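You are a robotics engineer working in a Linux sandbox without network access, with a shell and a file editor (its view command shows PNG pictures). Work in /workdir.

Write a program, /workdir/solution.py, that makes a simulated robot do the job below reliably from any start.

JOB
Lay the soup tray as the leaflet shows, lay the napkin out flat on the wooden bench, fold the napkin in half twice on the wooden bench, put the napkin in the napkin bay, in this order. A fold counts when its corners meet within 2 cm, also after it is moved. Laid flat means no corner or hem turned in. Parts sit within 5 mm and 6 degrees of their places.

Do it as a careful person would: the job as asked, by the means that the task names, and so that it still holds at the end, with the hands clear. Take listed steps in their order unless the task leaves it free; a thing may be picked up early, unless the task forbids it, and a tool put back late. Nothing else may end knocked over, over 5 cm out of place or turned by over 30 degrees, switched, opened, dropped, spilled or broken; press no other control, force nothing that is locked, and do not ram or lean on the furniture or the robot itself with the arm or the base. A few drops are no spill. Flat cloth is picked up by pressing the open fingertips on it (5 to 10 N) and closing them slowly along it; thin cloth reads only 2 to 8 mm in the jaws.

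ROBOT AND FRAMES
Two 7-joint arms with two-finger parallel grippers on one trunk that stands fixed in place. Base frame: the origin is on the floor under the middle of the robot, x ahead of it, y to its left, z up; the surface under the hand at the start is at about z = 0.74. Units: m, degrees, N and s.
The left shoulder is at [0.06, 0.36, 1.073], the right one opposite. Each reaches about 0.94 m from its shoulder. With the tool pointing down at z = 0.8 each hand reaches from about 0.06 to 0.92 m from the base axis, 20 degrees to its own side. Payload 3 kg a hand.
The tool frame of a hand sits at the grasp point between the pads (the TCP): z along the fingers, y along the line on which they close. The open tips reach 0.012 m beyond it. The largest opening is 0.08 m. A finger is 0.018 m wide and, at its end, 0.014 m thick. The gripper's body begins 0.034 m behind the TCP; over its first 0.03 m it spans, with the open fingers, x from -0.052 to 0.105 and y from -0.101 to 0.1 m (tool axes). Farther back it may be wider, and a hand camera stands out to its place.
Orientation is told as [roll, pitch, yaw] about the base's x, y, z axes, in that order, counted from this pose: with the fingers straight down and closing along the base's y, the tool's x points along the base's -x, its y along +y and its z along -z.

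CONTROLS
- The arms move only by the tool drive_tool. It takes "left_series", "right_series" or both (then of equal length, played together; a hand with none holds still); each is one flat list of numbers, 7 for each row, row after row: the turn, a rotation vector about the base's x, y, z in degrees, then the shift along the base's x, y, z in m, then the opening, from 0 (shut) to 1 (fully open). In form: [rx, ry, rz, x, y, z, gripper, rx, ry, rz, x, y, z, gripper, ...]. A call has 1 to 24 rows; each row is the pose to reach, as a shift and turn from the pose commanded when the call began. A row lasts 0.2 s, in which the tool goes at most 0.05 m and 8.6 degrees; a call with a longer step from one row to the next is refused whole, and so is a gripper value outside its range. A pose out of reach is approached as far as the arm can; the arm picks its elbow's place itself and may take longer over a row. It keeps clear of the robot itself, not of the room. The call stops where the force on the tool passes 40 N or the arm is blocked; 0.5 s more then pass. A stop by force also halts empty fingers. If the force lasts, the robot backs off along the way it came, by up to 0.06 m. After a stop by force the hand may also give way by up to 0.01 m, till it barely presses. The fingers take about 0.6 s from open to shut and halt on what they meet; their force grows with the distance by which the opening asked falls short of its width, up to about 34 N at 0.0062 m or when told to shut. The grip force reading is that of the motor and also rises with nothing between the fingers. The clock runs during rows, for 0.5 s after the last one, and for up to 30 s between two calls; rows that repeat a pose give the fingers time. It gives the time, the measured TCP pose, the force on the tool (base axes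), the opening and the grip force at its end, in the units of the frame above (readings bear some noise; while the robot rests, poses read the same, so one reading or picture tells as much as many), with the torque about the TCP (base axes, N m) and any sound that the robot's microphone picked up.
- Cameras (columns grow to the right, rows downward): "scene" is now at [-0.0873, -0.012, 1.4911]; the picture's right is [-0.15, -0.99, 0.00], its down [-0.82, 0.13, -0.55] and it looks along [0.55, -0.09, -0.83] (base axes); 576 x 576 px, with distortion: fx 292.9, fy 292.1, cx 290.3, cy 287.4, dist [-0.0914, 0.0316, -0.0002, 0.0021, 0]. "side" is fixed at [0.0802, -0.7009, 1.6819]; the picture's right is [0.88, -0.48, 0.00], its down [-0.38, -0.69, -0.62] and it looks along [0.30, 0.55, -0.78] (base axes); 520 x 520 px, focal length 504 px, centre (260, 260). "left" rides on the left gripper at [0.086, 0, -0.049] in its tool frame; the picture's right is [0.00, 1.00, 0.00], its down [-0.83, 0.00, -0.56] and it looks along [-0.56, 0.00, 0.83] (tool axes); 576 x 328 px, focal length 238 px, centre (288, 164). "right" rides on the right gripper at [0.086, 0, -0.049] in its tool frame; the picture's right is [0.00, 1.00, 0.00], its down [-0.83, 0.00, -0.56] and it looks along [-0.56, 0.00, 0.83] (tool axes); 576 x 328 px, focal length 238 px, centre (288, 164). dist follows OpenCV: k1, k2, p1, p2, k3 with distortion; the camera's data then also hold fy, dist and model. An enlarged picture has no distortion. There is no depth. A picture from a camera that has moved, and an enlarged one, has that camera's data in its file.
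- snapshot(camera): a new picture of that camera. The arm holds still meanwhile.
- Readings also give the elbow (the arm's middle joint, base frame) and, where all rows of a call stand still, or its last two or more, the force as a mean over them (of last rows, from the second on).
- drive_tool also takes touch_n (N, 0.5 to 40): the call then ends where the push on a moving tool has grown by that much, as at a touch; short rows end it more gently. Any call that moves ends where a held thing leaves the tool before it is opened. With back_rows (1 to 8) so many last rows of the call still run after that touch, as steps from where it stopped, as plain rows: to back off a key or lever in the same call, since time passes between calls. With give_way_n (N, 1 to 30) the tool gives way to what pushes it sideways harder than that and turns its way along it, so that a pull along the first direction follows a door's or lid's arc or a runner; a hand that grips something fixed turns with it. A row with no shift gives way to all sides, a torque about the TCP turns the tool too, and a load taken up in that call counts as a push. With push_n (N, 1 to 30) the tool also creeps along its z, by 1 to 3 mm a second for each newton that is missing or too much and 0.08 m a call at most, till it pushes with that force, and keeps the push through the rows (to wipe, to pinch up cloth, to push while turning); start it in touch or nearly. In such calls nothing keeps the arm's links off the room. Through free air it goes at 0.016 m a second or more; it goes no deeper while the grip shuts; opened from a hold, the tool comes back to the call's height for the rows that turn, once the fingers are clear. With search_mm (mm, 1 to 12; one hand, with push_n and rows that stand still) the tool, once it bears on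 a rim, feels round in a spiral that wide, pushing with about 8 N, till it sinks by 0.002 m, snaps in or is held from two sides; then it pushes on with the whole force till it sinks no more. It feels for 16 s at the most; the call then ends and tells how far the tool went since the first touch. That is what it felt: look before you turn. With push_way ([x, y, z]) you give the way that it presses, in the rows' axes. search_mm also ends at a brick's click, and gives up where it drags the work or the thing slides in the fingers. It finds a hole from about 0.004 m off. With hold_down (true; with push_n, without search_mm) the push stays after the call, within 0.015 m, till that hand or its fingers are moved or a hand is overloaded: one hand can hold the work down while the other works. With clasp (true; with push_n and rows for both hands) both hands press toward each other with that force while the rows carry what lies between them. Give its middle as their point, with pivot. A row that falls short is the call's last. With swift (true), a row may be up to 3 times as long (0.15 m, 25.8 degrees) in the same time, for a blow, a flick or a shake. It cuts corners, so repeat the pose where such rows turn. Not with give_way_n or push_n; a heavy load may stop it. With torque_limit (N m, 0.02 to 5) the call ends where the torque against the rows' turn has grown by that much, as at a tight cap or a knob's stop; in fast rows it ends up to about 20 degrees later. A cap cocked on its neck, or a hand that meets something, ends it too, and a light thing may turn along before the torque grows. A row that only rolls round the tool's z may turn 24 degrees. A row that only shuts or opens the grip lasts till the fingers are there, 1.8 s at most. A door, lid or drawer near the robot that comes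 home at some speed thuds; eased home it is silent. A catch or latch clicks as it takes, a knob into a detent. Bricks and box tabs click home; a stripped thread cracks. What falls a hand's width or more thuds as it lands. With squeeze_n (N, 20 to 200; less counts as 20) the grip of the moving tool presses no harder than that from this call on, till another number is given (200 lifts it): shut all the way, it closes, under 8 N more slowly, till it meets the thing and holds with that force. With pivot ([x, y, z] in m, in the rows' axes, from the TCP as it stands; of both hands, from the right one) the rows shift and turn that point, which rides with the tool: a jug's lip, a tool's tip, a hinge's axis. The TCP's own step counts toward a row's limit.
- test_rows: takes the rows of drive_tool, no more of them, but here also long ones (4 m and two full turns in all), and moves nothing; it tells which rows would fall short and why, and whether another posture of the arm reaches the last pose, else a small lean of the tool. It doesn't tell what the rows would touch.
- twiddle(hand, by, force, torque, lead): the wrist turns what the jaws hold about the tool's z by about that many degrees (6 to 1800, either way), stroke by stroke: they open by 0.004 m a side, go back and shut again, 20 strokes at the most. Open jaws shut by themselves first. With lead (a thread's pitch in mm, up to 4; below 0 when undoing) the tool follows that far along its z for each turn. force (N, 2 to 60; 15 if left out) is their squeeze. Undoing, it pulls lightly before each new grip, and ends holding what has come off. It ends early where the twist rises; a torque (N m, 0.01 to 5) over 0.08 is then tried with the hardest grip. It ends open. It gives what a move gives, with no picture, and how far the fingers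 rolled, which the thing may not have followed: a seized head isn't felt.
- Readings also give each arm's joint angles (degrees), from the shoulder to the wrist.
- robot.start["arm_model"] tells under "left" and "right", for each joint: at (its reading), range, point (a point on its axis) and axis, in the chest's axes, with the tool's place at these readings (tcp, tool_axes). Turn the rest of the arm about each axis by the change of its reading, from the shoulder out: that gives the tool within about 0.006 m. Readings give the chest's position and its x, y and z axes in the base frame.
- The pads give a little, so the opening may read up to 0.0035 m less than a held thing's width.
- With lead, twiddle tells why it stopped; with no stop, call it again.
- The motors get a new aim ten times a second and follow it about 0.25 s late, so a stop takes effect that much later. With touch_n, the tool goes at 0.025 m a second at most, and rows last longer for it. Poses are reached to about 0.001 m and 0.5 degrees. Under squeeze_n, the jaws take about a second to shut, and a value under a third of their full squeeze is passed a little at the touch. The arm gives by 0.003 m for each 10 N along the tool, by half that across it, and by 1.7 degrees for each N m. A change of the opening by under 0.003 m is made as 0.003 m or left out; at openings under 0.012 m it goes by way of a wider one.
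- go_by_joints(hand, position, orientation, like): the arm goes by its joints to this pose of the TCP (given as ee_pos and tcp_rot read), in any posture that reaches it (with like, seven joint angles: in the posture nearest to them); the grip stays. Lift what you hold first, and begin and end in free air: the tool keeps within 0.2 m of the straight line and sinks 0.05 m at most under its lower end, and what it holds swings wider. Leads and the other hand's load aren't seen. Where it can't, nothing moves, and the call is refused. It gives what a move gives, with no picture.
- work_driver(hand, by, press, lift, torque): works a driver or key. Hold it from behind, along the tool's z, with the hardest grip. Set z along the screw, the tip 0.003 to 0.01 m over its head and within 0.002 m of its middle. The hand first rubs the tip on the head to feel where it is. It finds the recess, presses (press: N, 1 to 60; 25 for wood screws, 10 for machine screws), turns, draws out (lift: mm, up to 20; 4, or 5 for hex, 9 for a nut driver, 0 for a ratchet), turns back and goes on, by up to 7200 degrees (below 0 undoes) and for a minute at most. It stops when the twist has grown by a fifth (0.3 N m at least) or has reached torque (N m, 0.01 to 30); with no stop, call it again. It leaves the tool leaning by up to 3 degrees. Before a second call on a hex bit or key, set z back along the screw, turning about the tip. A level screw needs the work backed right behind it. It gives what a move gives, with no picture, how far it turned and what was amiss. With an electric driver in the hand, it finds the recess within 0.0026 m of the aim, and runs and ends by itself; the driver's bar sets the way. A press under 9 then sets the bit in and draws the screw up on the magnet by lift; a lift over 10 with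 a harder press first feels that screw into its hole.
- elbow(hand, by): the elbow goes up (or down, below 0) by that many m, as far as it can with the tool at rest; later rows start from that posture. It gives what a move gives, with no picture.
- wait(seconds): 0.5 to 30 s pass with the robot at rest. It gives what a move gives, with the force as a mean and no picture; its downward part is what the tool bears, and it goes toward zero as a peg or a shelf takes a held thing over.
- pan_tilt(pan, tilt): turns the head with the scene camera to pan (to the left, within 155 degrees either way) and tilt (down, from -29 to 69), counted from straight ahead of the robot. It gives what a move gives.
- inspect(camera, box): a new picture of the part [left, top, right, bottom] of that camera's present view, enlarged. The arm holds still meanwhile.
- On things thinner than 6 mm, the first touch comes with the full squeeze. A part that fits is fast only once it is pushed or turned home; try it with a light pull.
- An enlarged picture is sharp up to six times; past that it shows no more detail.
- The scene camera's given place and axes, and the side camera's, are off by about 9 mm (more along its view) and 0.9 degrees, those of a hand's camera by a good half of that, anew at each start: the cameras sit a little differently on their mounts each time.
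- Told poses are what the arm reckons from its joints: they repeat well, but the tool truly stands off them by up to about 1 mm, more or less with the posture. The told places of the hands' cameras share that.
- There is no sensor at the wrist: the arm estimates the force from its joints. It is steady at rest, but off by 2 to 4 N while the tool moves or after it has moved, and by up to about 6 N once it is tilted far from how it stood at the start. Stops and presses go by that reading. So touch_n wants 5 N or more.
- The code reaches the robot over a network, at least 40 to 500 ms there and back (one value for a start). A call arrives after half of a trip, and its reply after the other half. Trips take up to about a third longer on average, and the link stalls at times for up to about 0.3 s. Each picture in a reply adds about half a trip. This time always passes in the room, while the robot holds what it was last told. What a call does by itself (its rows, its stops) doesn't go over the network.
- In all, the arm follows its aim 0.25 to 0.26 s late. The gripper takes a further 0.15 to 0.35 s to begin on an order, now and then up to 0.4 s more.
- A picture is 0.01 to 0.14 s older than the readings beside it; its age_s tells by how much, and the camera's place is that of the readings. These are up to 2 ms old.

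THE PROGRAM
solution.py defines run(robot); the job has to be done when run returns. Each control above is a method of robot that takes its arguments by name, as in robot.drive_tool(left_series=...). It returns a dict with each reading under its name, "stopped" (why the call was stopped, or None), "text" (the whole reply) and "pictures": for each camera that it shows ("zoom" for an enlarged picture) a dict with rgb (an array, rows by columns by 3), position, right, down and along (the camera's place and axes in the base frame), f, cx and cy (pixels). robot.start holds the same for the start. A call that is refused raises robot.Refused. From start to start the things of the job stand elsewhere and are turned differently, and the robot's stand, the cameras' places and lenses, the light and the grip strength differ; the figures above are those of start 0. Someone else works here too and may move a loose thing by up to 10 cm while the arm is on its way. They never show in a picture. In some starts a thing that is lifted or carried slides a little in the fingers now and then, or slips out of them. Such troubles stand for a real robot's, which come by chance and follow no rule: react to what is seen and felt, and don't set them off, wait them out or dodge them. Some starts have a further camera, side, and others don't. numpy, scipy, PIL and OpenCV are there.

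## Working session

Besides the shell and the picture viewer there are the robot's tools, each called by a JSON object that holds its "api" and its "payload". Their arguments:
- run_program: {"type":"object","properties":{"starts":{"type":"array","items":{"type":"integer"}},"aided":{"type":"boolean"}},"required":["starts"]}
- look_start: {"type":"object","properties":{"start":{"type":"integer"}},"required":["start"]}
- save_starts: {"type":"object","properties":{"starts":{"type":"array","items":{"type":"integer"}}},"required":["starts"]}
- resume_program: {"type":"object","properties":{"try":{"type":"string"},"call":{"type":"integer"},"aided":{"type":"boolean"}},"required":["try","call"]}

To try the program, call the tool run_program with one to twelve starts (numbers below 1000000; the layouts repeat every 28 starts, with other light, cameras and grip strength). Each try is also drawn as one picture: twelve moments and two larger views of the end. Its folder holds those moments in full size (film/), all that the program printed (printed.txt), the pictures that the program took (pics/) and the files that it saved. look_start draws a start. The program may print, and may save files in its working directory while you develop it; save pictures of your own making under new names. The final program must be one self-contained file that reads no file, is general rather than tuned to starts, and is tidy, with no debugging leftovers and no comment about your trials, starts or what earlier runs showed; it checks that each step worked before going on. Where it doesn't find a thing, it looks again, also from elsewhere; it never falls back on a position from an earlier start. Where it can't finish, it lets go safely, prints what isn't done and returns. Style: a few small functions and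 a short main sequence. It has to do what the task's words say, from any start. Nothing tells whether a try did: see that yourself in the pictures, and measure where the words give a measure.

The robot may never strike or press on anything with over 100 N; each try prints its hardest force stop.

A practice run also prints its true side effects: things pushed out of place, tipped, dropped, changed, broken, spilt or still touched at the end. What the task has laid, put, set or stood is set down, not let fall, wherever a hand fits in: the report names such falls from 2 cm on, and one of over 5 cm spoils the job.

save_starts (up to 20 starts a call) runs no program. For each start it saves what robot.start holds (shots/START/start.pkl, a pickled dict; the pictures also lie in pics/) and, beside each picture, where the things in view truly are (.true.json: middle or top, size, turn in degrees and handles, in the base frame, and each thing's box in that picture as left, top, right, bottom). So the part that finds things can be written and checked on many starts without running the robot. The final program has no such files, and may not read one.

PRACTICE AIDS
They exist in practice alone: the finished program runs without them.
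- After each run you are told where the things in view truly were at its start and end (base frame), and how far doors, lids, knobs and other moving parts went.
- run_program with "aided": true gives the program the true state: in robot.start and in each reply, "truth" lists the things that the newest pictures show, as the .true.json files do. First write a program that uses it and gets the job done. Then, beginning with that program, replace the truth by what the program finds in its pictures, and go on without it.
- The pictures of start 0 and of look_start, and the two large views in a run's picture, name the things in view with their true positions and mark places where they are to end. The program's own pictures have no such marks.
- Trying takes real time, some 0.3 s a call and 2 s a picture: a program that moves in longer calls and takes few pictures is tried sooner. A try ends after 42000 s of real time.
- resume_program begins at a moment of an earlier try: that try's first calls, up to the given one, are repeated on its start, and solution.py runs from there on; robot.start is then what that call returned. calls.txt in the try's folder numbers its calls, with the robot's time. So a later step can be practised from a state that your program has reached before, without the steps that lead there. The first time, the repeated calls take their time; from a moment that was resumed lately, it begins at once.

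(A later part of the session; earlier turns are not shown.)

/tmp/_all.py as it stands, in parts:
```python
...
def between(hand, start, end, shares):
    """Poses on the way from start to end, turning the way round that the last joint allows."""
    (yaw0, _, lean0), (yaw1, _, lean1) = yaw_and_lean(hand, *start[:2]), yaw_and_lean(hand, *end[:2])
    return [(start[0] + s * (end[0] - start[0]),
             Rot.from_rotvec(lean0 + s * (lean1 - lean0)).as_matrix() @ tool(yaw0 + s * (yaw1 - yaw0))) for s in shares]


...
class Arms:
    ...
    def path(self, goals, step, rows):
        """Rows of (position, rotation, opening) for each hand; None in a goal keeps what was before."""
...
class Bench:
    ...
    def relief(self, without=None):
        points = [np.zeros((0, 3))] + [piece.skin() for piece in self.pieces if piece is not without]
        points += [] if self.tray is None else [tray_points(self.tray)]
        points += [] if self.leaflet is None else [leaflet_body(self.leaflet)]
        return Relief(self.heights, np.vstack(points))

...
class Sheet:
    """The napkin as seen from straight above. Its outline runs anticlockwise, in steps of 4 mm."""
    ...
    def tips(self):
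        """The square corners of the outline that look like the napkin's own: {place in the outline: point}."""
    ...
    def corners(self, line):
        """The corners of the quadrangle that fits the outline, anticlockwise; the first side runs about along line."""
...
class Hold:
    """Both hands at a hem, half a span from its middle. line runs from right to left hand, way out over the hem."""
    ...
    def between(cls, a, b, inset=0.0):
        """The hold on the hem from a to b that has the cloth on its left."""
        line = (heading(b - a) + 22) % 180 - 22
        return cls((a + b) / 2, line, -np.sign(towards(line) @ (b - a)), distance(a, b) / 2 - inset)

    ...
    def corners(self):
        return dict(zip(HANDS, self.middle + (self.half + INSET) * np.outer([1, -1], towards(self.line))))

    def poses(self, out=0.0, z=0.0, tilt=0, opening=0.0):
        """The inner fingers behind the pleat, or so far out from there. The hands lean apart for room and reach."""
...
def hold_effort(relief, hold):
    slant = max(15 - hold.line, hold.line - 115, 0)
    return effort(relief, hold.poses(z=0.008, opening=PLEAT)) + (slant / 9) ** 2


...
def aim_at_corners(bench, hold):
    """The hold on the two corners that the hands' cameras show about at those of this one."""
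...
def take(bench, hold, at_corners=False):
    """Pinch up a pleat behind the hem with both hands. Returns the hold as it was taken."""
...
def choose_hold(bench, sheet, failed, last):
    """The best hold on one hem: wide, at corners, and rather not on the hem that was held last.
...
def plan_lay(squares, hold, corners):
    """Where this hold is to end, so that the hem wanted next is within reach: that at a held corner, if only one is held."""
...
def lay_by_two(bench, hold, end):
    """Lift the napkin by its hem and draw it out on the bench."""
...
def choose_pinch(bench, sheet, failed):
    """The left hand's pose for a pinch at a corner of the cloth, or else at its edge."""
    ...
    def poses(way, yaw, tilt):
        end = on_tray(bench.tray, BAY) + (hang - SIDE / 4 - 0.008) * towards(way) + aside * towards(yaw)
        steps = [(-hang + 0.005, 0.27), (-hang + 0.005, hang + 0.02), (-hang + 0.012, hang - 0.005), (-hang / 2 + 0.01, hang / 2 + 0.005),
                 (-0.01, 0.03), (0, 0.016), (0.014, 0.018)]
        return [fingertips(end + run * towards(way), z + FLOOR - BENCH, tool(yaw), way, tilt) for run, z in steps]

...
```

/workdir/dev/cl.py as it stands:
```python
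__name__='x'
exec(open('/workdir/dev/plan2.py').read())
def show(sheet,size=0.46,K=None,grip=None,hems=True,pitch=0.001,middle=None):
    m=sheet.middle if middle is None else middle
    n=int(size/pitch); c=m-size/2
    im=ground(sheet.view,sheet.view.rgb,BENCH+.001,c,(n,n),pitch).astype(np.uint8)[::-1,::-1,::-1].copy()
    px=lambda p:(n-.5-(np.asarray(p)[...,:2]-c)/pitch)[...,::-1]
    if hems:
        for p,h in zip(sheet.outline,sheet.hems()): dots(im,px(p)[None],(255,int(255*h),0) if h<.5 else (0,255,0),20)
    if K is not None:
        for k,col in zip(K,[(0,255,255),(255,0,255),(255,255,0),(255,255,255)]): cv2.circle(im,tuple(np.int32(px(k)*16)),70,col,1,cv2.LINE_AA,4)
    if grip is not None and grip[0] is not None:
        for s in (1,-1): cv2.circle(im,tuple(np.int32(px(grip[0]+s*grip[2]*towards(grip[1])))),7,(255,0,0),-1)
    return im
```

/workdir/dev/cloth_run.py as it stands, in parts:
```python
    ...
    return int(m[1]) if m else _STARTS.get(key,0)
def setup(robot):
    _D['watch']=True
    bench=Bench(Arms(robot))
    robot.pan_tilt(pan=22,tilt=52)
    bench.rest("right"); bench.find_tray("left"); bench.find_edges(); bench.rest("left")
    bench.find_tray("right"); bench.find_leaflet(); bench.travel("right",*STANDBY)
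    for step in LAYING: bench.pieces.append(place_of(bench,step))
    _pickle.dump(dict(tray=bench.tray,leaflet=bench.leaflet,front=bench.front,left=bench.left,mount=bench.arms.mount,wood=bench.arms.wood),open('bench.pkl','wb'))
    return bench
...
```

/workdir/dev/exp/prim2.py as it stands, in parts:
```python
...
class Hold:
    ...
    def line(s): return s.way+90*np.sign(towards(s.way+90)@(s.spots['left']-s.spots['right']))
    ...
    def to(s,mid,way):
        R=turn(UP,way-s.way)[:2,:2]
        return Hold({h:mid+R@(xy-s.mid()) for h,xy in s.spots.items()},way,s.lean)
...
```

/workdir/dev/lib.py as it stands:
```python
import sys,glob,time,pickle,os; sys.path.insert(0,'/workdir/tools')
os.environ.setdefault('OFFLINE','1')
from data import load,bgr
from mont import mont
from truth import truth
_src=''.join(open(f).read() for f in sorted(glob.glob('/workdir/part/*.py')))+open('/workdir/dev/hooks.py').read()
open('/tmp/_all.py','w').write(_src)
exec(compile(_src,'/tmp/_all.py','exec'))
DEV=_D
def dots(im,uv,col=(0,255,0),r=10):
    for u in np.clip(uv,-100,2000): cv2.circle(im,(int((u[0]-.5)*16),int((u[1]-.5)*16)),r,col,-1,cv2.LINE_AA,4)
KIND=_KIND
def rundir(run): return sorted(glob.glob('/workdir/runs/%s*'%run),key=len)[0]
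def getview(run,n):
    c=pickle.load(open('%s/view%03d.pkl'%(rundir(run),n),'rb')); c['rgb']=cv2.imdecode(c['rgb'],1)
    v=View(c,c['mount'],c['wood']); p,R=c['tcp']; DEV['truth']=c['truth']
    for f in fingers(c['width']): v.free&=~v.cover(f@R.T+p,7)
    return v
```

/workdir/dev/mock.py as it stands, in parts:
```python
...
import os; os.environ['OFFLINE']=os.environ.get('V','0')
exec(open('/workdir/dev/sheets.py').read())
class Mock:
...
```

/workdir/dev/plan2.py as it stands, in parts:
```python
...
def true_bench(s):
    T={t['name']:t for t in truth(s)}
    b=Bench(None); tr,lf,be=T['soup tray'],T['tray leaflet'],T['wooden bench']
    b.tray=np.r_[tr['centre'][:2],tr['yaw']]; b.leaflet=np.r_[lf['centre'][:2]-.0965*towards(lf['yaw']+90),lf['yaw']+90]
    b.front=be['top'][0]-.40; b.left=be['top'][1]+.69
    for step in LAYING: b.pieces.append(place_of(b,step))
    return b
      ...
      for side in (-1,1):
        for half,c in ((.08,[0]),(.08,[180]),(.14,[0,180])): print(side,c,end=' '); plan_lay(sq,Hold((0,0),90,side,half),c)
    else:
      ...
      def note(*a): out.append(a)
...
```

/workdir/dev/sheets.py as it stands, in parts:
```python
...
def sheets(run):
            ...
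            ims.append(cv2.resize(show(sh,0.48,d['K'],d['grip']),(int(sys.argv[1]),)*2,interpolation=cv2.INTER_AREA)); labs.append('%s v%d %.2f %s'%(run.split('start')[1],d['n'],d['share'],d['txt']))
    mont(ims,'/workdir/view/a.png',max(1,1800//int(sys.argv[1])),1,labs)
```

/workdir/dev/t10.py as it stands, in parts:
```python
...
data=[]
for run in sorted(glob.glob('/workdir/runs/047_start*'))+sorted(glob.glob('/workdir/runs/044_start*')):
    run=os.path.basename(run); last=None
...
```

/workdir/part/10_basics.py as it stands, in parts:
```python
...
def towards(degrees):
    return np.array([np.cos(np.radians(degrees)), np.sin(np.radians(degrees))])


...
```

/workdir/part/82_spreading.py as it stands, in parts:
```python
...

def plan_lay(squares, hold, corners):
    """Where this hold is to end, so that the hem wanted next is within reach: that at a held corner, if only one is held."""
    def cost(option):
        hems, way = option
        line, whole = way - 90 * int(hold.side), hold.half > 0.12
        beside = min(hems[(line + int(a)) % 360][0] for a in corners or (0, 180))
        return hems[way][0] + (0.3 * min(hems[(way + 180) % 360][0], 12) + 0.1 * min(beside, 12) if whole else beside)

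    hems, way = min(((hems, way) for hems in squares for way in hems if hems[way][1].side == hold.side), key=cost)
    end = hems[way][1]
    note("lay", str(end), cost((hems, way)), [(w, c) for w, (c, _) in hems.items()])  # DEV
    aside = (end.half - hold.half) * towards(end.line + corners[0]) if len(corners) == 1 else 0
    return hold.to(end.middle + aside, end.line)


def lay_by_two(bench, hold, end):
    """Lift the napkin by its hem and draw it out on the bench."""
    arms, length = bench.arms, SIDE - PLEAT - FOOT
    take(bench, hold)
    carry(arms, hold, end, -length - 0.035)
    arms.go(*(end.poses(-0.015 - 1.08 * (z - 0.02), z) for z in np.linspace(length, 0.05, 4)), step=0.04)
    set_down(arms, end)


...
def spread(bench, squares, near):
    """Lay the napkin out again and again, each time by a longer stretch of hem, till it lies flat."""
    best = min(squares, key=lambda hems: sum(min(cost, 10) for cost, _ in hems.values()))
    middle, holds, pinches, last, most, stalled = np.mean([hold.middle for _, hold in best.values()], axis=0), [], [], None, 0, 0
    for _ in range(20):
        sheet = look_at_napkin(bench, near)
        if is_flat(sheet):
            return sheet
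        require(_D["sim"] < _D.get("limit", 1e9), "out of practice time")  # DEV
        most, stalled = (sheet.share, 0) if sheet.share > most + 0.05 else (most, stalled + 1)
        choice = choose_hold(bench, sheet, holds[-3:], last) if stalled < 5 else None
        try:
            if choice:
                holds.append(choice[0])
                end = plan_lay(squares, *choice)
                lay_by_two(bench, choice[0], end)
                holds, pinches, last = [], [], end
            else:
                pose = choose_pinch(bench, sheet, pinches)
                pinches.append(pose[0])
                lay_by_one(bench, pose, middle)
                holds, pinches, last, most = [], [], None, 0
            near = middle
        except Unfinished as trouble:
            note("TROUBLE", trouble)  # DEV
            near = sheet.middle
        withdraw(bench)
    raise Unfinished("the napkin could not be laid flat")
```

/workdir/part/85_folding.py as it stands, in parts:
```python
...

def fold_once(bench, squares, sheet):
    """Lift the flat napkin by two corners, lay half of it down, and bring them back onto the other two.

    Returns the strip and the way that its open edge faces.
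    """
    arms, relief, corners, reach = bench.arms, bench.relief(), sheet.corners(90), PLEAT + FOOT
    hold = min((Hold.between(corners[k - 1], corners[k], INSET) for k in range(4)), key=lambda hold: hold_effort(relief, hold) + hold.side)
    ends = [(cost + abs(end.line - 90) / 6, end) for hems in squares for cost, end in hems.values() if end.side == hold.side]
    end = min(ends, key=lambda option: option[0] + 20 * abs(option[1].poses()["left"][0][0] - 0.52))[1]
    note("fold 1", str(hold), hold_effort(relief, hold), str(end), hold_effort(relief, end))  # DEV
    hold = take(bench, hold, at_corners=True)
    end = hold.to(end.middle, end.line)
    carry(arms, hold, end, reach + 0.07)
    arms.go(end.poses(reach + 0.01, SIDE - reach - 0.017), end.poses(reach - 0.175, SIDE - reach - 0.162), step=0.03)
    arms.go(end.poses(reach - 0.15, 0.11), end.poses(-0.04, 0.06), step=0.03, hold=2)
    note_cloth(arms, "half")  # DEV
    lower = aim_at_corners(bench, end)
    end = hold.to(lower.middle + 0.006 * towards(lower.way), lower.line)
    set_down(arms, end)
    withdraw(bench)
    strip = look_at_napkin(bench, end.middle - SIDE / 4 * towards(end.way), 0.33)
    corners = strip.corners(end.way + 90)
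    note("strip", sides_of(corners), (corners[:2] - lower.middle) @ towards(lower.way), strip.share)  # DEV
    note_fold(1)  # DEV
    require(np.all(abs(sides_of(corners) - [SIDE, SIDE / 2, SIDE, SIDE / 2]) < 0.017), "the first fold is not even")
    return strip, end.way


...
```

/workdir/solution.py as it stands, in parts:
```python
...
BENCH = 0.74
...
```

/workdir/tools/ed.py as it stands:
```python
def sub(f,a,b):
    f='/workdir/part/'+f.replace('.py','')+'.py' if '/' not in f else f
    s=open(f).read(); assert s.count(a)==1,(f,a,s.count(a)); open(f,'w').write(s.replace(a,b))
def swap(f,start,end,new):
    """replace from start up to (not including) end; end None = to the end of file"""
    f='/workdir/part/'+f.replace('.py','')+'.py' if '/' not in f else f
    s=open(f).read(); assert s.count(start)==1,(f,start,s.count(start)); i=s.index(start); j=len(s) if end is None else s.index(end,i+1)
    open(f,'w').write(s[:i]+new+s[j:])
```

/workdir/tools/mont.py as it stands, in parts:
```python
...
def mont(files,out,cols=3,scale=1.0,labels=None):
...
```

```bash
cd /workdir; python - <<'E'
import sys; sys.path.insert(0,'/workdir/tools')
from ed import sub,swap
swap('82_spreading','def plan_lay(','def lay_by_two(','''def plan_lay(relief, squares, hold, corners):
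    """Where this hold is to end, so that the hem wanted next is within reach: that at a held corner, if only one is held."""
    options = []
    for hems in squares:
        for way, (_, hem) in hems.items():
            if hem.side == hold.side:
                end = hold.to(hem.middle + ((hem.half - hold.half) * towards(hem.line + corners[0]) if len(corners) == 1 else 0), hem.line)
                beside = min(hems[round(hem.line + a) % 360][0] for a in corners or (0, 180))
                later = 0.3 * min(hems[(way + 180) % 360][0], 12) + 0.1 * min(beside, 12) if hold.half > 0.12 else min(beside, 20)
                options.append((hold_effort(relief, end) + later, end))
    note("lay", *(lambda c, e: (str(e), c))(*min(options, key=lambda option: option[0])))  # DEV
    return min(options, key=lambda option: option[0])[1]


''')
sub('82_spreading','end = plan_lay(squares, *choice)','end = plan_lay(bench.relief(), squares, *choice)')
swap('85_folding','def fold_once(','    hold = take(bench, hold, at_corners=True)','''def plan_fold(relief, squares, corners):
    """The hem by which the flat napkin is best taken, and where it is to end on the opposite one."""
    ends = [(cost + abs(end.line - 90) / 6 + 20 * abs(end.poses()["left"][0][0] - 0.52), end) for hems in squares for cost, end in hems.values()]
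    holds = [Hold.between(corners[k - 1], corners[k], INSET) for k in range(4)]
    options = [(hold_effort(relief, hold) + 0.3 * hold.side, hold) for hold in holds]
    return min(((a + b, hold, end) for a, hold in options for b, end in ends if end.side == hold.side), key=lambda option: option[0])[1:]


def fold_once(bench, squares, sheet):
    """Lift the flat napkin by two corners, lay half of it down, and bring them back onto the other two.

    Returns the strip and the way that its open edge faces.
    """
    arms, reach = bench.arms, PLEAT + FOOT
    hold, end = plan_fold(bench.relief(), squares, sheet.corners(90))
    note("fold 1", str(hold), hold_effort(bench.relief(), hold), str(end), hold_effort(bench.relief(), end))  # DEV
''')
s=open('/workdir/dev/plan2.py').read().replace('plan_lay(sq,','plan_lay(b.relief(),sq,'); open('/workdir/dev/plan2.py','w').write(s)
s=open('/workdir/dev/sheets.py').read()
s=s.replace('''m=re.match(r'(grip|fold \\d) \\(\\[(\\S+) (\\S+)\\] (\\S+) (\\S+)\\) (.*)',line)
        if m: out[-1]['grip']=(np.array([float(m[2]),float(m[3])]),float(m[4]),float(m[5])); out[-1]['txt']=m[6][:10]''',
'''m=re.match(r'(choice \\S+ \\(|fold 1 )\\(\\[(\\S+) (\\S+)\\] (\\S+) \\S+ (\\S+)\\) (.*)',line)
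        if m: out[-1]['grip']=(np.array([float(m[2]),float(m[3])]),float(m[4]),float(m[5])); out[-1]['txt']=m[6].split(')')[0][:9]
        m=re.match(r'by one \\S+ \\(\\[(\\S+) (\\S+)\\]',line)
        if m: out[-1]['grip']=(np.array([float(m[1]),float(m[2])]),0,0)
        if line.startswith('TROUBLE') and out: out[-1]['txt']+=' !'
''')
open('/workdir/dev/sheets.py','w').write(s)
s=open('/workdir/dev/mock.py').read()
s=s.replace("def setup(robot):","def aim_at_corners(bench,hold): return hold\ndef setup(robot):")
open('/workdir/dev/mock.py','w').write(s)
E
python dev/plan2.py 2 3 5 11 13 15 17 26 2>&1 | sed 's/np.float64//g'
for r in 047_start0 047_start15 047_start13; do V=1 python dev/mock.py $r dev/cloth_run.py 2>&1 | grep -vE "^  go|^repose|^  view|pinched|hang|opened|half" | cut -c1-170; done
```

```text
== 2 front 0.28 left 0.59 tray [  0.45  -0.13 -90.  ] 73 0.4s
    -1.066e-14/3.9 10/3.6 70/1.5 0/4.4 100/5.8 70/1.3 | [0.61 0.26] 90 0.7 [0.39 0.41] 80 2.8 | bay (90, -90, 22, (0.3)) (90, -90, 22, (0.3))
== 3 front 0.28 left 0.54 tray [  0.49  -0.07 -87.  ] 73 0.4s
    10/1.6 10/0.4 80/1.8 90/20.2 100/0.5 80/1.2 | [0.61 0.28] 90 0.7 [0.46 0.34] 90 0.1 | bay (93, -90, 22, (0.3)) (93, -90, 22, (0.3))
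== 5 front 0.23 left 0.59 tray [  0.42  -0.1  -95.  ] 77 0.5s
    10/2.0 10/3.6 70/4.2 0/20.0 120/4.1 90/4.9 | [0.56 0.31] 90 0.3 [0.46 0.38] 90 0.4 | bay (85, -90, 22, (0.3)) (85, -90, 22, (0.3))
== 11 front 0.23 left 0.69 tray [  0.44   0.07 -75.  ] 74 0.5s
    10/21.4 10/2.9 20/4.8 100/31.9 100/4.0 100/5.0 | [0.63 0.43] 80 13.5 [0.43 0.46] 90 1.7 | bay (195, 90, 22, (0.3)) (195, 90, 22, (0.7))
== 13 front 0.23 left 0.59 tray [ 0.46 -0.02 87.  ] 85 0.5s
    10/2.0 10/2.7 70/2.6 80/20.9 100/3.1 70/1.6 | [0.56 0.41] 90 1.3 [0.46 0.38] 90 0.4 | bay (267, -90, 22, (0.3)) (267, 90, 22, (0.3))
== 15 front 0.23 left 0.59 tray [  0.43  -0.02 180.  ] 98 0.6s
    10/1.3 10/0.8 80/2.7 90/20.9 110/0.2 80/1.9 | [0.58 0.31] 90 0.2 [0.46 0.34] 90 0.1 | bay (360, -90, 22, (0.3)) (450, 90, 22, (0.4))
== 17 front 0.23 left 0.59 tray [  0.42  -0.02 -96.  ] 89 0.4s
    10/1.7 10/0.5 70/1.5 140/13.3 110/0.2 70/1.3 | [0.58 0.34] 90 0.3 [0.46 0.36] 90 0.1 | bay (84, -90, 22, (0.3)) (84, -90, 22, (0.3))
== 26 front 0.23 left 0.59 tray [  0.42  -0.04 -83.  ] 108 0.4s
    10/1.3 10/0.5 60/1.3 140/13.3 110/0.2 80/1.2 | [0.58 0.34] 90 0.3 [0.46 0.34] 90 0.1 | bay (97, -90, 22, (0.3)) (97, 90, 22, (0.3))
start 0 /workdir
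knob {'tilt': 20, 'push': 12} 0.02 0.036
 sheet v0 share 0.354 whole 1 [0.8129 0.3606] NAP open 0.35 top 0.789 d [78, 95, 216, 138, 137, 208] K [[754, 314, 741], [715, 382, 741], [784, 447, 750], [878, 253, 741]
choice 0.035 None 2
by one -0.4445 ([0.8088 0.4425] 0)
 sheet v0 share 0.411 whole 1 [0.3948 0.3317] NAP open 0.39 top 0.783 d [22, 190, 63, 200, 212, 180] K [[316, 270, 741], [332, 285, 741], [472, 414, 741], [497, 356, 741]
choice 0.05985 (([0.4564 0.2749] 37.48 -1 0.07382) () 4.07) 1
lay ([0.484 0.0914] 10 -1 0.07382) 0.3142
  low (0.002 0.002)
  down (0.002 0.002)
 sheet v0 share 0.764 whole 1 [0.4817 0.3531] NAP open 0.75 top 0.781 d [194, 298, 276, 216, 280, 387] K [[508, 259, 741], [319, 216, 741], [379, 508, 741], [643, 428, 74
choice 0.2402 (([0.3499 0.3654] 77.88 1 0.1295) (0) 4.754) 2
lay ([0.4492 0.3928] 50 1 0.1295) 1.2
  low (0.002 0.002)
  down (0.002 0.002)
 sheet v0 share 0.977 whole 1 [0.4407 0.3618] NAP open 0.96 top 0.757 d [289, 292, 304, 301, 422, 416] K [[517, 168, 752], [251, 282, 746], [351, 556, 741], [634, 445, 74
flat? 0.9767 [0.299 0.297 0.2972 0.2902] [0.0047 0.0028 0.0025 0.0011] 0.7932
STAGE 0 t=70 NAP open 0.96 top 0.757 d [289, 292, 304, 301, 422, 416] K [[517, 168, 752], [251, 282, 746], [351, 556, 741], [634, 445, 741]]
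fold 1 ([0.5763 0.3063] 68.15 -1 0.1385) 0 ([0.583 0.2891] 90 -1 0.139) 0
  low (0.002 0.002)
  down (0.002 0.002)
 sheet v0 share 0.977 whole 1 [0.4408 0.3616] NAP open 0.96 top 0.757 d [291, 292, 304, 301, 423, 416] K [[518, 167, 748], [251, 282, 746], [351, 556, 741], [634, 445, 74
strip [0.2991 0.2957 0.2972 0.2917] [-0.0624 0.0492] 0.9767
STAGE 1 t=100 NAP open 0.96 top 0.757 d [291, 292, 304, 301, 423, 416] K [[518, 167, 748], [251, 282, 746], [351, 556, 741], [634, 445, 741]]
TROUBLE the first fold is not even
 sheet v0 share 0.517 whole 1 [0.4815 0.2256] NAP open 0.52 top 0.761 d [39, 304, 17, 306, 323, 287] K [[313, 234, 741], [322, 272, 741], [618, 341, 741], [602, 334, 741]
choice 0.3507 (([0.504 0.1544] 15.91 -1 0.1393) (0) 0.02758) 2
lay ([0.6878 0.2138] 60 -1 0.1393) 1.2
  low (0.002 0.002)
  down (0.002 0.002)
 sheet v0 share 0.292 whole 1 [0.502 0.2382] NAP open 0.28 top 0.767 d [57, 23, 9, 28, 34, 30] K [[407, 252, 741], [422, 307, 742], [416, 285, 741], [419, 277, 743]]
choice 0.2292 (([0.573 0.2606] 103.4 -1 0.06858) (0) 0) 2
lay ([0.5284 0.1036] 10 -1 0.06858) 0.3307
  low (0.002 0.002)
  down (0.002 0.002)
 sheet v0 share 0.303 whole 1 [0.4761 -0.0586] NAP open 0.27 top 0.775 d [53, 27, 15, 32, 40, 23] K [[404, -15, 758], [433, 29, 749], [407, 23, 747], [417, 12, 748]]
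choice 0.035 None 0
by one 3.176 ([0.5261 -0.1242] 4)
 sheet v0 share 0.303 whole 1 [0.4761 -0.0586] NAP open 0.27 top 0.775 d [53, 27, 15, 32, 40, 23] K [[404, -15, 758], [433, 29, 749], [407, 23, 747], [417, 12, 748]]
choice 0.035 None 0
by one 3.176 ([0.5261 -0.1242] 4)
 sheet v0 share 0.303 whole 1 [0.4761 -0.0586] NAP open 0.27 top 0.775 d [53, 27, 15, 32, 40, 23] K [[404, -15, 758], [433, 29, 749], [407, 23, 747], [417, 12, 748]]
choice 0.035 None 0
by one 3.176 ([0.5261 -0.1242] 4)
 sheet v0 share 0.303 whole 1 [0.4761 -0.0586] NAP open 0.27 top 0.775 d [53, 27, 15, 32, 40, 23] K [[404, -15, 758], [433, 29, 749], [407, 23, 747], [417, 12, 748]]
choice 0.035 None 0
by one 3.176 ([0.5261 -0.1242] 4)
 sheet v0 share 0.303 whole 1 [0.4761 -0.0586] NAP open 0.27 top 0.775 d [53, 27, 15, 32, 40, 23] K [[404, -15, 758], [433, 29, 749], [407, 23, 747], [417, 12, 748]]
choice 0.035 None 0
by one 3.176 ([0.5261 -0.1242] 4)
 sheet v0 share 0.303 whole 1 [0.4761 -0.0586] NAP open 0.27 top 0.775 d [53, 27, 15, 32, 40, 23] K [[404, -15, 758], [433, 29, 749], [407, 23, 747], [417, 12, 748]]
choice 0.035 None 0
by one 3.176 ([0.5261 -0.1242] 4)
 sheet v0 share 0.303 whole 1 [0.4761 -0.0586] NAP open 0.27 top 0.775 d [53, 27, 15, 32, 40, 23] K [[404, -15, 758], [433, 29, 749], [407, 23, 747], [417, 12, 748]]
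choice 0.035 None 0
by one 3.176 ([0.5261 -0.1242] 4)
 sheet v0 share 0.303 whole 1 [0.4761 -0.0586] NAP open 0.27 top 0.775 d [53, 27, 15, 32, 40, 23] K [[404, -15, 758], [433, 29, 749], [407, 23, 747], [417, 12, 748]]
choice 0.035 None 0
by one 3.176 ([0.5261 -0.1242] 4)
 sheet v0 share 0.303 whole 1 [0.4761 -0.0586] NAP open 0.27 top 0.775 d [53, 27, 15, 32, 40, 23] K [[404, -15, 758], [433, 29, 749], [407, 23, 747], [417, 12, 748]]
choice 0.035 None 0
by one 3.176 ([0.5261 -0.1242] 4)
 sheet v0 share 0.303 whole 1 [0.4761 -0.0586] NAP open 0.27 top 0.775 d [53, 27, 15, 32, 40, 23] K [[404, -15, 758], [433, 29, 749], [407, 23, 747], [417, 12, 748]]
choice 0.035 None 0
by one 3.176 ([0.5261 -0.1242] 4)
 sheet v0 share 0.303 whole 1 [0.4761 -0.0586] NAP open 0.27 top 0.775 d [53, 27, 15, 32, 40, 23] K [[404, -15, 758], [433, 29, 749], [407, 23, 747], [417, 12, 748]]
choice 0.035 None 0
by one 3.176 ([0.5261 -0.1242] 4)
 sheet v0 share 0.303 whole 1 [0.4761 -0.0586] NAP open 0.27 top 0.775 d [53, 27, 15, 32, 40, 23] K [[404, -15, 758], [433, 29, 749], [407, 23, 747], [417, 12, 748]]
choice 0.035 None 0
by one 3.176 ([0.5261 -0.1242] 4)
 sheet v0 share 0.303 whole 1 [0.4761 -0.0586] NAP open 0.27 top 0.775 d [53, 27, 15, 32, 40, 23] K [[404, -15, 758], [433, 29, 749], [407, 23, 747], [417, 12, 748]]
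choice 0.035 None 0
by one 3.176 ([0.5261 -0.1242] 4)
 sheet v0 share 0.303 whole 1 [0.4761 -0.0586] NAP open 0.27 top 0.775 d [53, 27, 15, 32, 40, 23] K [[404, -15, 758], [433, 29, 749], [407, 23, 747], [417, 12, 748]]
choice 0.035 None 0
by one 3.176 ([0.5261 -0.1242] 4)
 sheet v0 share 0.303 whole 1 [0.4761 -0.0586] NAP open 0.27 top 0.775 d [53, 27, 15, 32, 40, 23] K [[404, -15, 758], [433, 29, 749], [407, 23, 747], [417, 12, 748]]
choice 0.035 None 0
by one 3.176 ([0.5261 -0.1242] 4)
 sheet v0 share 0.303 whole 1 [0.4761 -0.0586] NAP open 0.27 top 0.775 d [53, 27, 15, 32, 40, 23] K [[404, -15, 758], [433, 29, 749], [407, 23, 747], [417, 12, 748]]
choice 0.035 None 0
by one 3.176 ([0.5261 -0.1242] 4)
 sheet v0 share 0.303 whole 1 [0.4761 -0.0586] NAP open 0.27 top 0.775 d [53, 27, 15, 32, 40, 23] K [[404, -15, 758], [433, 29, 749], [407, 23, 747], [417, 12, 748]]
choice 0.035 None 0
by one 3.176 ([0.5261 -0.1242] 4)
 sheet v0 share 0.303 whole 1 [0.4761 -0.0586] NAP open 0.27 top 0.775 d [53, 27, 15, 32, 40, 23] K [[404, -15, 758], [433, 29, 749], [407, 23, 747], [417, 12, 748]]
choice 0.035 None 0
by one 3.176 ([0.5261 -0.1242] 4)
UNFINISHED the napkin could not be laid flat
ok 267 calls 24 s; views left 1
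start 15 /workdir
knob {'tilt': 20, 'push': 12} 0.013 0.04
 sheet v0 share 0.273 whole 1 [0.8392 0.375] NAP open 0.27 top 0.801 d [77, 132, 177, 116, 134, 191] K [[789, 348, 740], [735, 403, 741], [850, 467, 741], [892, 295, 741]
choice 0.035 None 0
by one 3.145 ([0.7617 0.3389] 4)
 sheet v0 share 0.516 whole 1 [0.4007 0.3295] NAP open 0.50 top 0.781 d [154, 214, 85, 302, 235, 299] K [[347, 166, 741], [261, 294, 741], [461, 371, 741], [542, 397, 743
choice 0.2907 (([0.4662 0.3049] 51.89 -1 0.1062) (0) 0.7215) 2
lay ([0.5183 0.1948] 10 -1 0.1062) 2.325
  low (0.002 0.002)
  down (0.002 0.002)
 sheet v0 share 0.874 whole 1 [0.4792 0.3676] NAP open 0.87 top 0.770 d [296, 302, 268, 279, 417, 391] K [[580, 177, 747], [302, 278, 741], [413, 559, 741], [656, 445, 74
choice 0.2043 (([0.3578 0.4186] 67.44 1 0.1371) (0 180) 8.505) 2
lay ([0.3873 0.3879] 80 1 0.1371) 2.236
  low (0.002 0.002)
  down (0.002 0.002)
 sheet v0 share 0.974 whole 1 [0.4467 0.3546] NAP open 0.96 top 0.756 d [298, 285, 295, 299, 417, 415] K [[538, 164, 747], [260, 270, 741], [355, 539, 743], [635, 447, 74
flat? 0.9742 [0.3002 0.2845 0.3012 0.3002] [0.0049 0.0045 0.0023 0.0096] 0.7916
choice 0.4344 (([0.5829 0.3079] 70.68 -1 0.1362) (180 0) 0) 2
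lay ([0.6827 0.3358] 80 -1 0.1362) 2.735
  low (0.002 0.002)
  down (0.002 0.002)
 sheet v0 share 0.971 whole 1 [0.4716 0.3658] NAP open 0.95 top 0.753 d [300, 301, 298, 287, 423, 415] K [[568, 175, 749], [284, 272, 741], [384, 556, 741], [661, 446, 74
flat? 0.9712 [0.2911 0.2951 0.3042 0.2911] [0.0018 0.0076 0.0074 0.0051] 0.9153
STAGE 0 t=98 NAP open 0.95 top 0.753 d [300, 301, 298, 287, 423, 415] K [[568, 175, 749], [284, 272, 741], [384, 556, 741], [661, 446, 742]]
fold 1 ([0.609 0.3159] 69.74 -1 0.1346) 0.06474 ([0.585 0.3119] 90 -1 0.139) 0.01287
  low (0.002 0.002)
  down (0.002 0.002)
 sheet v0 share 0.480 whole 1 [0.4296 0.3254] NAP open 0.47 top 0.765 d [16, 300, 19, 297, 309, 287] K [[269, 379, 744], [280, 367, 743], [577, 406, 741], [566, 390, 741]
strip [0.1406 0.3005 0.1496 0.302] [0.0069 -0.0107] 0.4801
STAGE 1 t=128 NAP open 0.47 top 0.765 d [16, 300, 19, 297, 309, 287] K [[269, 379, 744], [280, 367, 743], [577, 406, 741], [566, 390, 741]]
TROUBLE the first fold is not even
 sheet v0 share 0.278 whole 1 [0.4519 0.3207] NAP open 0.27 top 0.761 d [22, 27, 16, 31, 46, 13] K [[360, 370, 741], [375, 384, 749], [397, 398, 741], [383, 391, 742]]
choice 0.278 (([0.5344 0.3379] 93.82 -1 0.06008) (180 0) 0.2379) 3
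lay ([0.636 0.2141] 10 -1 0.06008) 1.413
  low (0.002 0.002)
  down (0.002 0.002)
 sheet v0 share 0.297 whole 1 [0.4725 0.0183] NAP open 0.27 top 0.773 d [33, 28, 21, 44, 60, 16] K [[395, 60, 769], [414, 84, 758], [430, 104, 747], [411, 95, 747]]
choice 0.035 None 3
by one -0.9455 ([0.544 0.0803] 0)
 sheet v0 share 0.290 whole 1 [0.4748 0.0193] NAP open 0.27 top 0.773 d [33, 28, 21, 44, 60, 16] K [[395, 60, 769], [414, 84, 758], [430, 104, 747], [411, 95, 747]]
choice 0.035 None 3
by one -0.9226 ([0.5429 0.0816] 0)
 sheet v0 share 0.290 whole 1 [0.4748 0.0193] NAP open 0.27 top 0.773 d [33, 28, 21, 44, 60, 16] K [[395, 60, 769], [414, 84, 758], [430, 104, 747], [411, 95, 747]]
choice 0.035 None 3
by one -0.9226 ([0.5429 0.0816] 0)
 sheet v0 share 0.290 whole 1 [0.4748 0.0193] NAP open 0.27 top 0.773 d [33, 28, 21, 44, 60, 16] K [[395, 60, 769], [414, 84, 758], [430, 104, 747], [411, 95, 747]]
choice 0.035 None 3
by one -0.9226 ([0.5429 0.0816] 0)
 sheet v0 share 0.290 whole 1 [0.4748 0.0193] NAP open 0.27 top 0.773 d [33, 28, 21, 44, 60, 16] K [[395, 60, 769], [414, 84, 758], [430, 104, 747], [411, 95, 747]]
choice 0.035 None 3
by one -0.9226 ([0.5429 0.0816] 0)
 sheet v0 share 0.290 whole 1 [0.4748 0.0193] NAP open 0.27 top 0.773 d [33, 28, 21, 44, 60, 16] K [[395, 60, 769], [414, 84, 758], [430, 104, 747], [411, 95, 747]]
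choice 0.035 None 3
by one -0.9226 ([0.5429 0.0816] 0)
 sheet v0 share 0.290 whole 1 [0.4748 0.0193] NAP open 0.27 top 0.773 d [33, 28, 21, 44, 60, 16] K [[395, 60, 769], [414, 84, 758], [430, 104, 747], [411, 95, 747]]
choice 0.035 None 3
by one -0.9226 ([0.5429 0.0816] 0)
 sheet v0 share 0.290 whole 1 [0.4748 0.0193] NAP open 0.27 top 0.773 d [33, 28, 21, 44, 60, 16] K [[395, 60, 769], [414, 84, 758], [430, 104, 747], [411, 95, 747]]
choice 0.035 None 3
by one -0.9226 ([0.5429 0.0816] 0)
 sheet v0 share 0.290 whole 1 [0.4748 0.0193] NAP open 0.27 top 0.773 d [33, 28, 21, 44, 60, 16] K [[395, 60, 769], [414, 84, 758], [430, 104, 747], [411, 95, 747]]
choice 0.035 None 3
by one -0.9226 ([0.5429 0.0816] 0)
 sheet v0 share 0.290 whole 1 [0.4748 0.0193] NAP open 0.27 top 0.773 d [33, 28, 21, 44, 60, 16] K [[395, 60, 769], [414, 84, 758], [430, 104, 747], [411, 95, 747]]
choice 0.035 None 3
by one -0.9226 ([0.5429 0.0816] 0)
 sheet v0 share 0.290 whole 1 [0.4748 0.0193] NAP open 0.27 top 0.773 d [33, 28, 21, 44, 60, 16] K [[395, 60, 769], [414, 84, 758], [430, 104, 747], [411, 95, 747]]
choice 0.035 None 3
by one -0.9226 ([0.5429 0.0816] 0)
 sheet v0 share 0.290 whole 1 [0.4748 0.0193] NAP open 0.27 top 0.773 d [33, 28, 21, 44, 60, 16] K [[395, 60, 769], [414, 84, 758], [430, 104, 747], [411, 95, 747]]
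choice 0.035 None 3
by one -0.9226 ([0.5429 0.0816] 0)
 sheet v0 share 0.290 whole 1 [0.4748 0.0193] NAP open 0.27 top 0.773 d [33, 28, 21, 44, 60, 16] K [[395, 60, 769], [414, 84, 758], [430, 104, 747], [411, 95, 747]]
choice 0.035 None 3
by one -0.9226 ([0.5429 0.0816] 0)
 sheet v0 share 0.290 whole 1 [0.4748 0.0193] NAP open 0.27 top 0.773 d [33, 28, 21, 44, 60, 16] K [[395, 60, 769], [414, 84, 758], [430, 104, 747], [411, 95, 747]]
choice 0.035 None 3
by one -0.9226 ([0.5429 0.0816] 0)
 sheet v0 share 0.290 whole 1 [0.4748 0.0193] NAP open 0.27 top 0.773 d [33, 28, 21, 44, 60, 16] K [[395, 60, 769], [414, 84, 758], [430, 104, 747], [411, 95, 747]]
choice 0.035 None 3
by one -0.9226 ([0.5429 0.0816] 0)
 sheet v0 share 0.290 whole 1 [0.4748 0.0193] NAP open 0.27 top 0.773 d [33, 28, 21, 44, 60, 16] K [[395, 60, 769], [414, 84, 758], [430, 104, 747], [411, 95, 747]]
choice 0.035 None 3
by one -0.9226 ([0.5429 0.0816] 0)
 sheet v0 share 0.290 whole 1 [0.4748 0.0193] NAP open 0.27 top 0.773 d [33, 28, 21, 44, 60, 16] K [[395, 60, 769], [414, 84, 758], [430, 104, 747], [411, 95, 747]]
choice 0.035 None 3
by one -0.9226 ([0.5429 0.0816] 0)
 sheet v0 share 0.290 whole 1 [0.4748 0.0193] NAP open 0.27 top 0.773 d [33, 28, 21, 44, 60, 16] K [[395, 60, 769], [414, 84, 758], [430, 104, 747], [411, 95, 747]]
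choice 0.035 None 3
by one -0.9226 ([0.5429 0.0816] 0)
 sheet v0 share 0.290 whole 1 [0.4748 0.0193] NAP open 0.27 top 0.773 d [33, 28, 21, 44, 60, 16] K [[395, 60, 769], [414, 84, 758], [430, 104, 747], [411, 95, 747]]
choice 0.035 None 3
by one -0.9226 ([0.5429 0.0816] 0)
UNFINISHED the napkin could not be laid flat
ok 278 calls 24 s; views left 1
start 13 /workdir
knob {'tilt': 20, 'push': 12} 0.017 0.042
 sheet v0 share 0.339 whole 1 [0.836 0.3495] NAP open 0.33 top 0.789 d [80, 63, 177, 142, 87, 209] K [[795, 305, 741], [729, 351, 741], [773, 383, 772], [936, 320, 742]]
choice 0.035 None 1
by one 1.643 ([0.9139 0.3398] 1.5)
 sheet v0 share 0.382 whole 1 [0.4609 0.3821] NAP open 0.39 top 0.772 d [86, 249, 160, 214, 323, 128] K [[350, 293, 749], [429, 325, 741], [567, 532, 741], [548, 373, 741
choice 0.035 None 1
by one -1.516 ([0.5554 0.5007] 0)
 sheet v0 share 0.535 whole 1 [0.438 0.3931] NAP open 0.54 top 0.782 d [167, 303, 299, 255, 334, 89] K [[345, 250, 742], [498, 318, 741], [353, 584, 743], [567, 375, 741]
choice 0.255 (([0.4936 0.3158] 40.36 -1 0.08341) (0) 0.2382) 1
lay ([0.5178 0.2244] 10 -1 0.08341) 2.169
  low (0.002 0.002)
  down (0.002 0.002)
 sheet v0 share 0.684 whole 1 [0.5001 0.3475] NAP open 0.67 top 0.775 d [234, 196, 287, 209, 345, 312] K [[646, 262, 741], [412, 257, 741], [353, 444, 747], [639, 471, 74
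choice 0.1304 (([0.3655 0.3495] 95.57 1 0.08164) (0) 4.171) 2
lay ([0.3992 0.42] 80 1 0.08164) 20.84
  low (0.002 0.002)
  down (0.002 0.002)
 sheet v0 share 0.701 whole 1 [0.5201 0.3654] NAP open 0.67 top 0.778 d [196, 213, 289, 247, 348, 310] K [[400, 241, 741], [594, 265, 745], [666, 465, 755], [378, 487, 75
choice 0.1307 (([0.3733 0.3785] 88.81 1 0.09731) (0) 2.732) 1
lay ([0.4215 0.4045] 80 1 0.09731) 20.44
  low (0.002 0.002)
  down (0.002 0.002)
 sheet v0 share 0.884 whole 1 [0.512 0.3715] NAP open 0.86 top 0.770 d [251, 252, 286, 282, 407, 346] K [[590, 189, 746], [367, 305, 741], [409, 553, 743], [678, 457, 741
choice 0.2778 (([0.6462 0.3453] 74.68 -1 0.1064) (0) 1.415) 4
lay ([0.4952 0.2204] 10 -1 0.1064) 2.153
  low (0.002 0.002)
  down (0.002 0.002)
 sheet v0 share 0.729 whole 1 [0.5024 0.3719] NAP open 0.71 top 0.766 d [218, 196, 280, 265, 387, 266] K [[614, 220, 747], [430, 336, 745], [375, 524, 743], [652, 482, 74
choice 0.1755 (([0.3652 0.435] 81.9 1 0.07582) (0) 3.815) 1
lay ([0.4003 0.4257] 80 1 0.07582) 20.93
  low (0.002 0.002)
  down (0.002 0.002)
 sheet v0 share 0.734 whole 1 [0.4858 0.3596] NAP open 0.71 top 0.773 d [182, 221, 278, 204, 353, 259] K [[328, 300, 745], [509, 281, 744], [645, 455, 755], [370, 499, 75
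choice 0.05934 (([0.3489 0.4289] 76.95 1 0.05844) (0) 7.737) 1
lay ([0.4033 0.4428] 80 1 0.05844) 21.2
  low (0.002 0.002)
  down (0.002 0.002)
 sheet v0 share 0.468 whole 1 [0.4256 0.395] NAP open 0.46 top 0.772 d [260, 289, 237, 204, 357, 81] K [[330, 218, 741], [541, 370, 756], [338, 575, 758], [462, 374, 741]
choice 0.1921 (([0.4806 0.3226] 37.02 -1 0.07137) (0) 2.905) 1
lay ([0.5297 0.2264] 10 -1 0.07137) 2.178
  low (0.002 0.002)
  down (0.002 0.002)
 sheet v0 share 0.492 whole 1 [0.5135 0.3556] NAP open 0.49 top 0.777 d [270, 278, 189, 150, 338, 224] K [[605, 216, 741], [656, 481, 755], [378, 466, 759], [499, 322, 74
choice 0.035 None 0
by one 2.348 ([0.6385 0.4636] 4)
 sheet v0 share 0.501 whole 1 [0.4207 0.4181] NAP open 0.49 top 0.767 d [265, 185, 296, 228, 360, 115] K [[318, 250, 750], [506, 436, 760], [415, 597, 749], [533, 326, 74
choice 0.1097 (([0.4635 0.3024] 18.79 -1 0.05884) (0) 6.902) 2
lay ([0.542 0.2286] 10 -1 0.05884) 2.187
  low (0.002 0.002)
  down (0.002 0.002)
 sheet v0 share 0.500 whole 1 [0.5159 0.364] NAP open 0.50 top 0.776 d [190, 188, 267, 202, 354, 221] K [[639, 239, 747], [466, 317, 742], [386, 487, 749], [649, 441, 741
choice 0.035 None 1
by one 1.755 ([0.4078 0.4697] 0)
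 sheet v0 share 0.438 whole 1 [0.4486 0.3854] NAP open 0.44 top 0.772 d [231, 100, 284, 274, 159, 241] K [[576, 388, 752], [366, 292, 742], [464, 275, 746], [343, 532, 74
choice 0.035 None 1
by one 1.425 ([0.4363 0.2913] 0)
 sheet v0 share 0.457 whole 1 [0.4376 0.3944] NAP open 0.45 top 0.771 d [215, 43, 287, 262, 222, 246] K [[575, 399, 759], [385, 299, 743], [402, 260, 749], [357, 543, 741
choice 0.035 None 0
by one 2.88 ([0.5496 0.3916] 4)
 sheet v0 share 0.542 whole 1 [0.424 0.3881] NAP open 0.54 top 0.781 d [177, 160, 190, 268, 267, 286] K [[339, 534, 752], [286, 365, 753], [421, 280, 744], [570, 398, 750
choice 0.3024 (([0.4879 0.3123] 48.72 -1 0.1052) (0) 0) 2
lay ([0.4963 0.2206] 10 -1 0.1052) 2.154
  low (0.002 0.002)
  down (0.002 0.002)
 sheet v0 share 0.542 whole 1 [0.424 0.3881] NAP open 0.54 top 0.781 d [177, 160, 190, 268, 267, 286] K [[339, 534, 752], [286, 365, 753], [421, 280, 744], [570, 398, 750
choice 0.3024 (([0.4879 0.3123] 48.72 -1 0.1052) (0) 0) 2
lay ([0.4963 0.2206] 10 -1 0.1052) 2.154
  low (0.002 0.002)
  down (0.002 0.002)
 sheet v0 share 0.542 whole 1 [0.424 0.3881] NAP open 0.54 top 0.781 d [177, 160, 190, 268, 267, 286] K [[339, 534, 752], [286, 365, 753], [421, 280, 744], [570, 398, 750
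choice 0.3024 (([0.4879 0.3123] 48.72 -1 0.1052) (0) 0) 2
lay ([0.4963 0.2206] 10 -1 0.1052) 2.154
  low (0.002 0.002)
  down (0.002 0.002)
 sheet v0 share 0.542 whole 1 [0.424 0.3881] NAP open 0.54 top 0.781 d [177, 160, 190, 268, 267, 286] K [[339, 534, 752], [286, 365, 753], [421, 280, 744], [570, 398, 750
choice 0.3024 (([0.4879 0.3123] 48.72 -1 0.1052) (0) 0) 2
lay ([0.4963 0.2206] 10 -1 0.1052) 2.154
  low (0.002 0.002)
  down (0.002 0.002)
 sheet v0 share 0.542 whole 1 [0.424 0.3881] NAP open 0.54 top 0.781 d [177, 160, 190, 268, 267, 286] K [[339, 534, 752], [286, 365, 753], [421, 280, 744], [570, 398, 750
choice 0.3024 (([0.4879 0.3123] 48.72 -1 0.1052) (0) 0) 2
lay ([0.4963 0.2206] 10 -1 0.1052) 2.154
  low (0.002 0.002)
  down (0.002 0.002)
 sheet v0 share 0.542 whole 1 [0.424 0.3881] NAP open 0.54 top 0.781 d [177, 160, 190, 268, 267, 286] K [[339, 534, 752], [286, 365, 753], [421, 280, 744], [570, 398, 750
by one -1.136 ([0.5374 0.3941] 0)
UNFINISHED the napkin could not be laid flat
ok 271 calls 21 s; views left 1
```

```bash
cd /workdir; python - <<'E'
import sys; sys.path.insert(0,'/workdir/tools')
from ed import sub,swap
sub('82_spreading','''    score *= chords + 0.07 * is_tip[first] + 0.07 * is_tip[final]
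''','''    score *= chords + 0.07 * is_tip[first] * (is_tip[final] | (along @ towards(68) > 0)) + 0.07 * is_tip[final]
''')
E
cat > dev/t13.py <<'E'
import sys; A=sys.argv[1:]; sys.argv=sys.argv[:1]
import os; os.environ['OFFLINE']='0'
exec(open('/workdir/dev/sheets.py').read())
ims=[];labs=[]
for run in sorted(os.path.basename(r) for r in glob.glob('/workdir/runs/047_start*')):
    b=true_bench(int(run.split('start')[1])%28)
    for d in [d for d in sheets(run) if d['share']>0.06][int(A[0]):int(A[1])]:
        sh=Sheet(getview(run,d['n']),d['mid'],BENCH+.001); c=choose_hold(b,sh,[],None)
        g=(c[0].middle,c[0].line,c[0].half) if c else (choose_pinch(b,sh,[])[0][:2],0,0)
        im=show(sh,0.42,d['K'],g)
        for p in sh.tips().values(): u=(420-(p-sh.middle+.21)/.001)[::-1]; cv2.drawMarker(im,tuple(np.int32(u)),(0,0,0),cv2.MARKER_CROSS,14,2)
        ims.append(cv2.resize(im,(220,220),interpolation=cv2.INTER_AREA)); labs.append('%s v%d %s'%(run.split('start')[1],d['n'],c[1] if c else ''))
mont(ims,'/workdir/view/a.png',8,1,[l.replace('np.float64','') for l in labs])
E
python dev/t13.py 0 4
```

```text
(no output)
```

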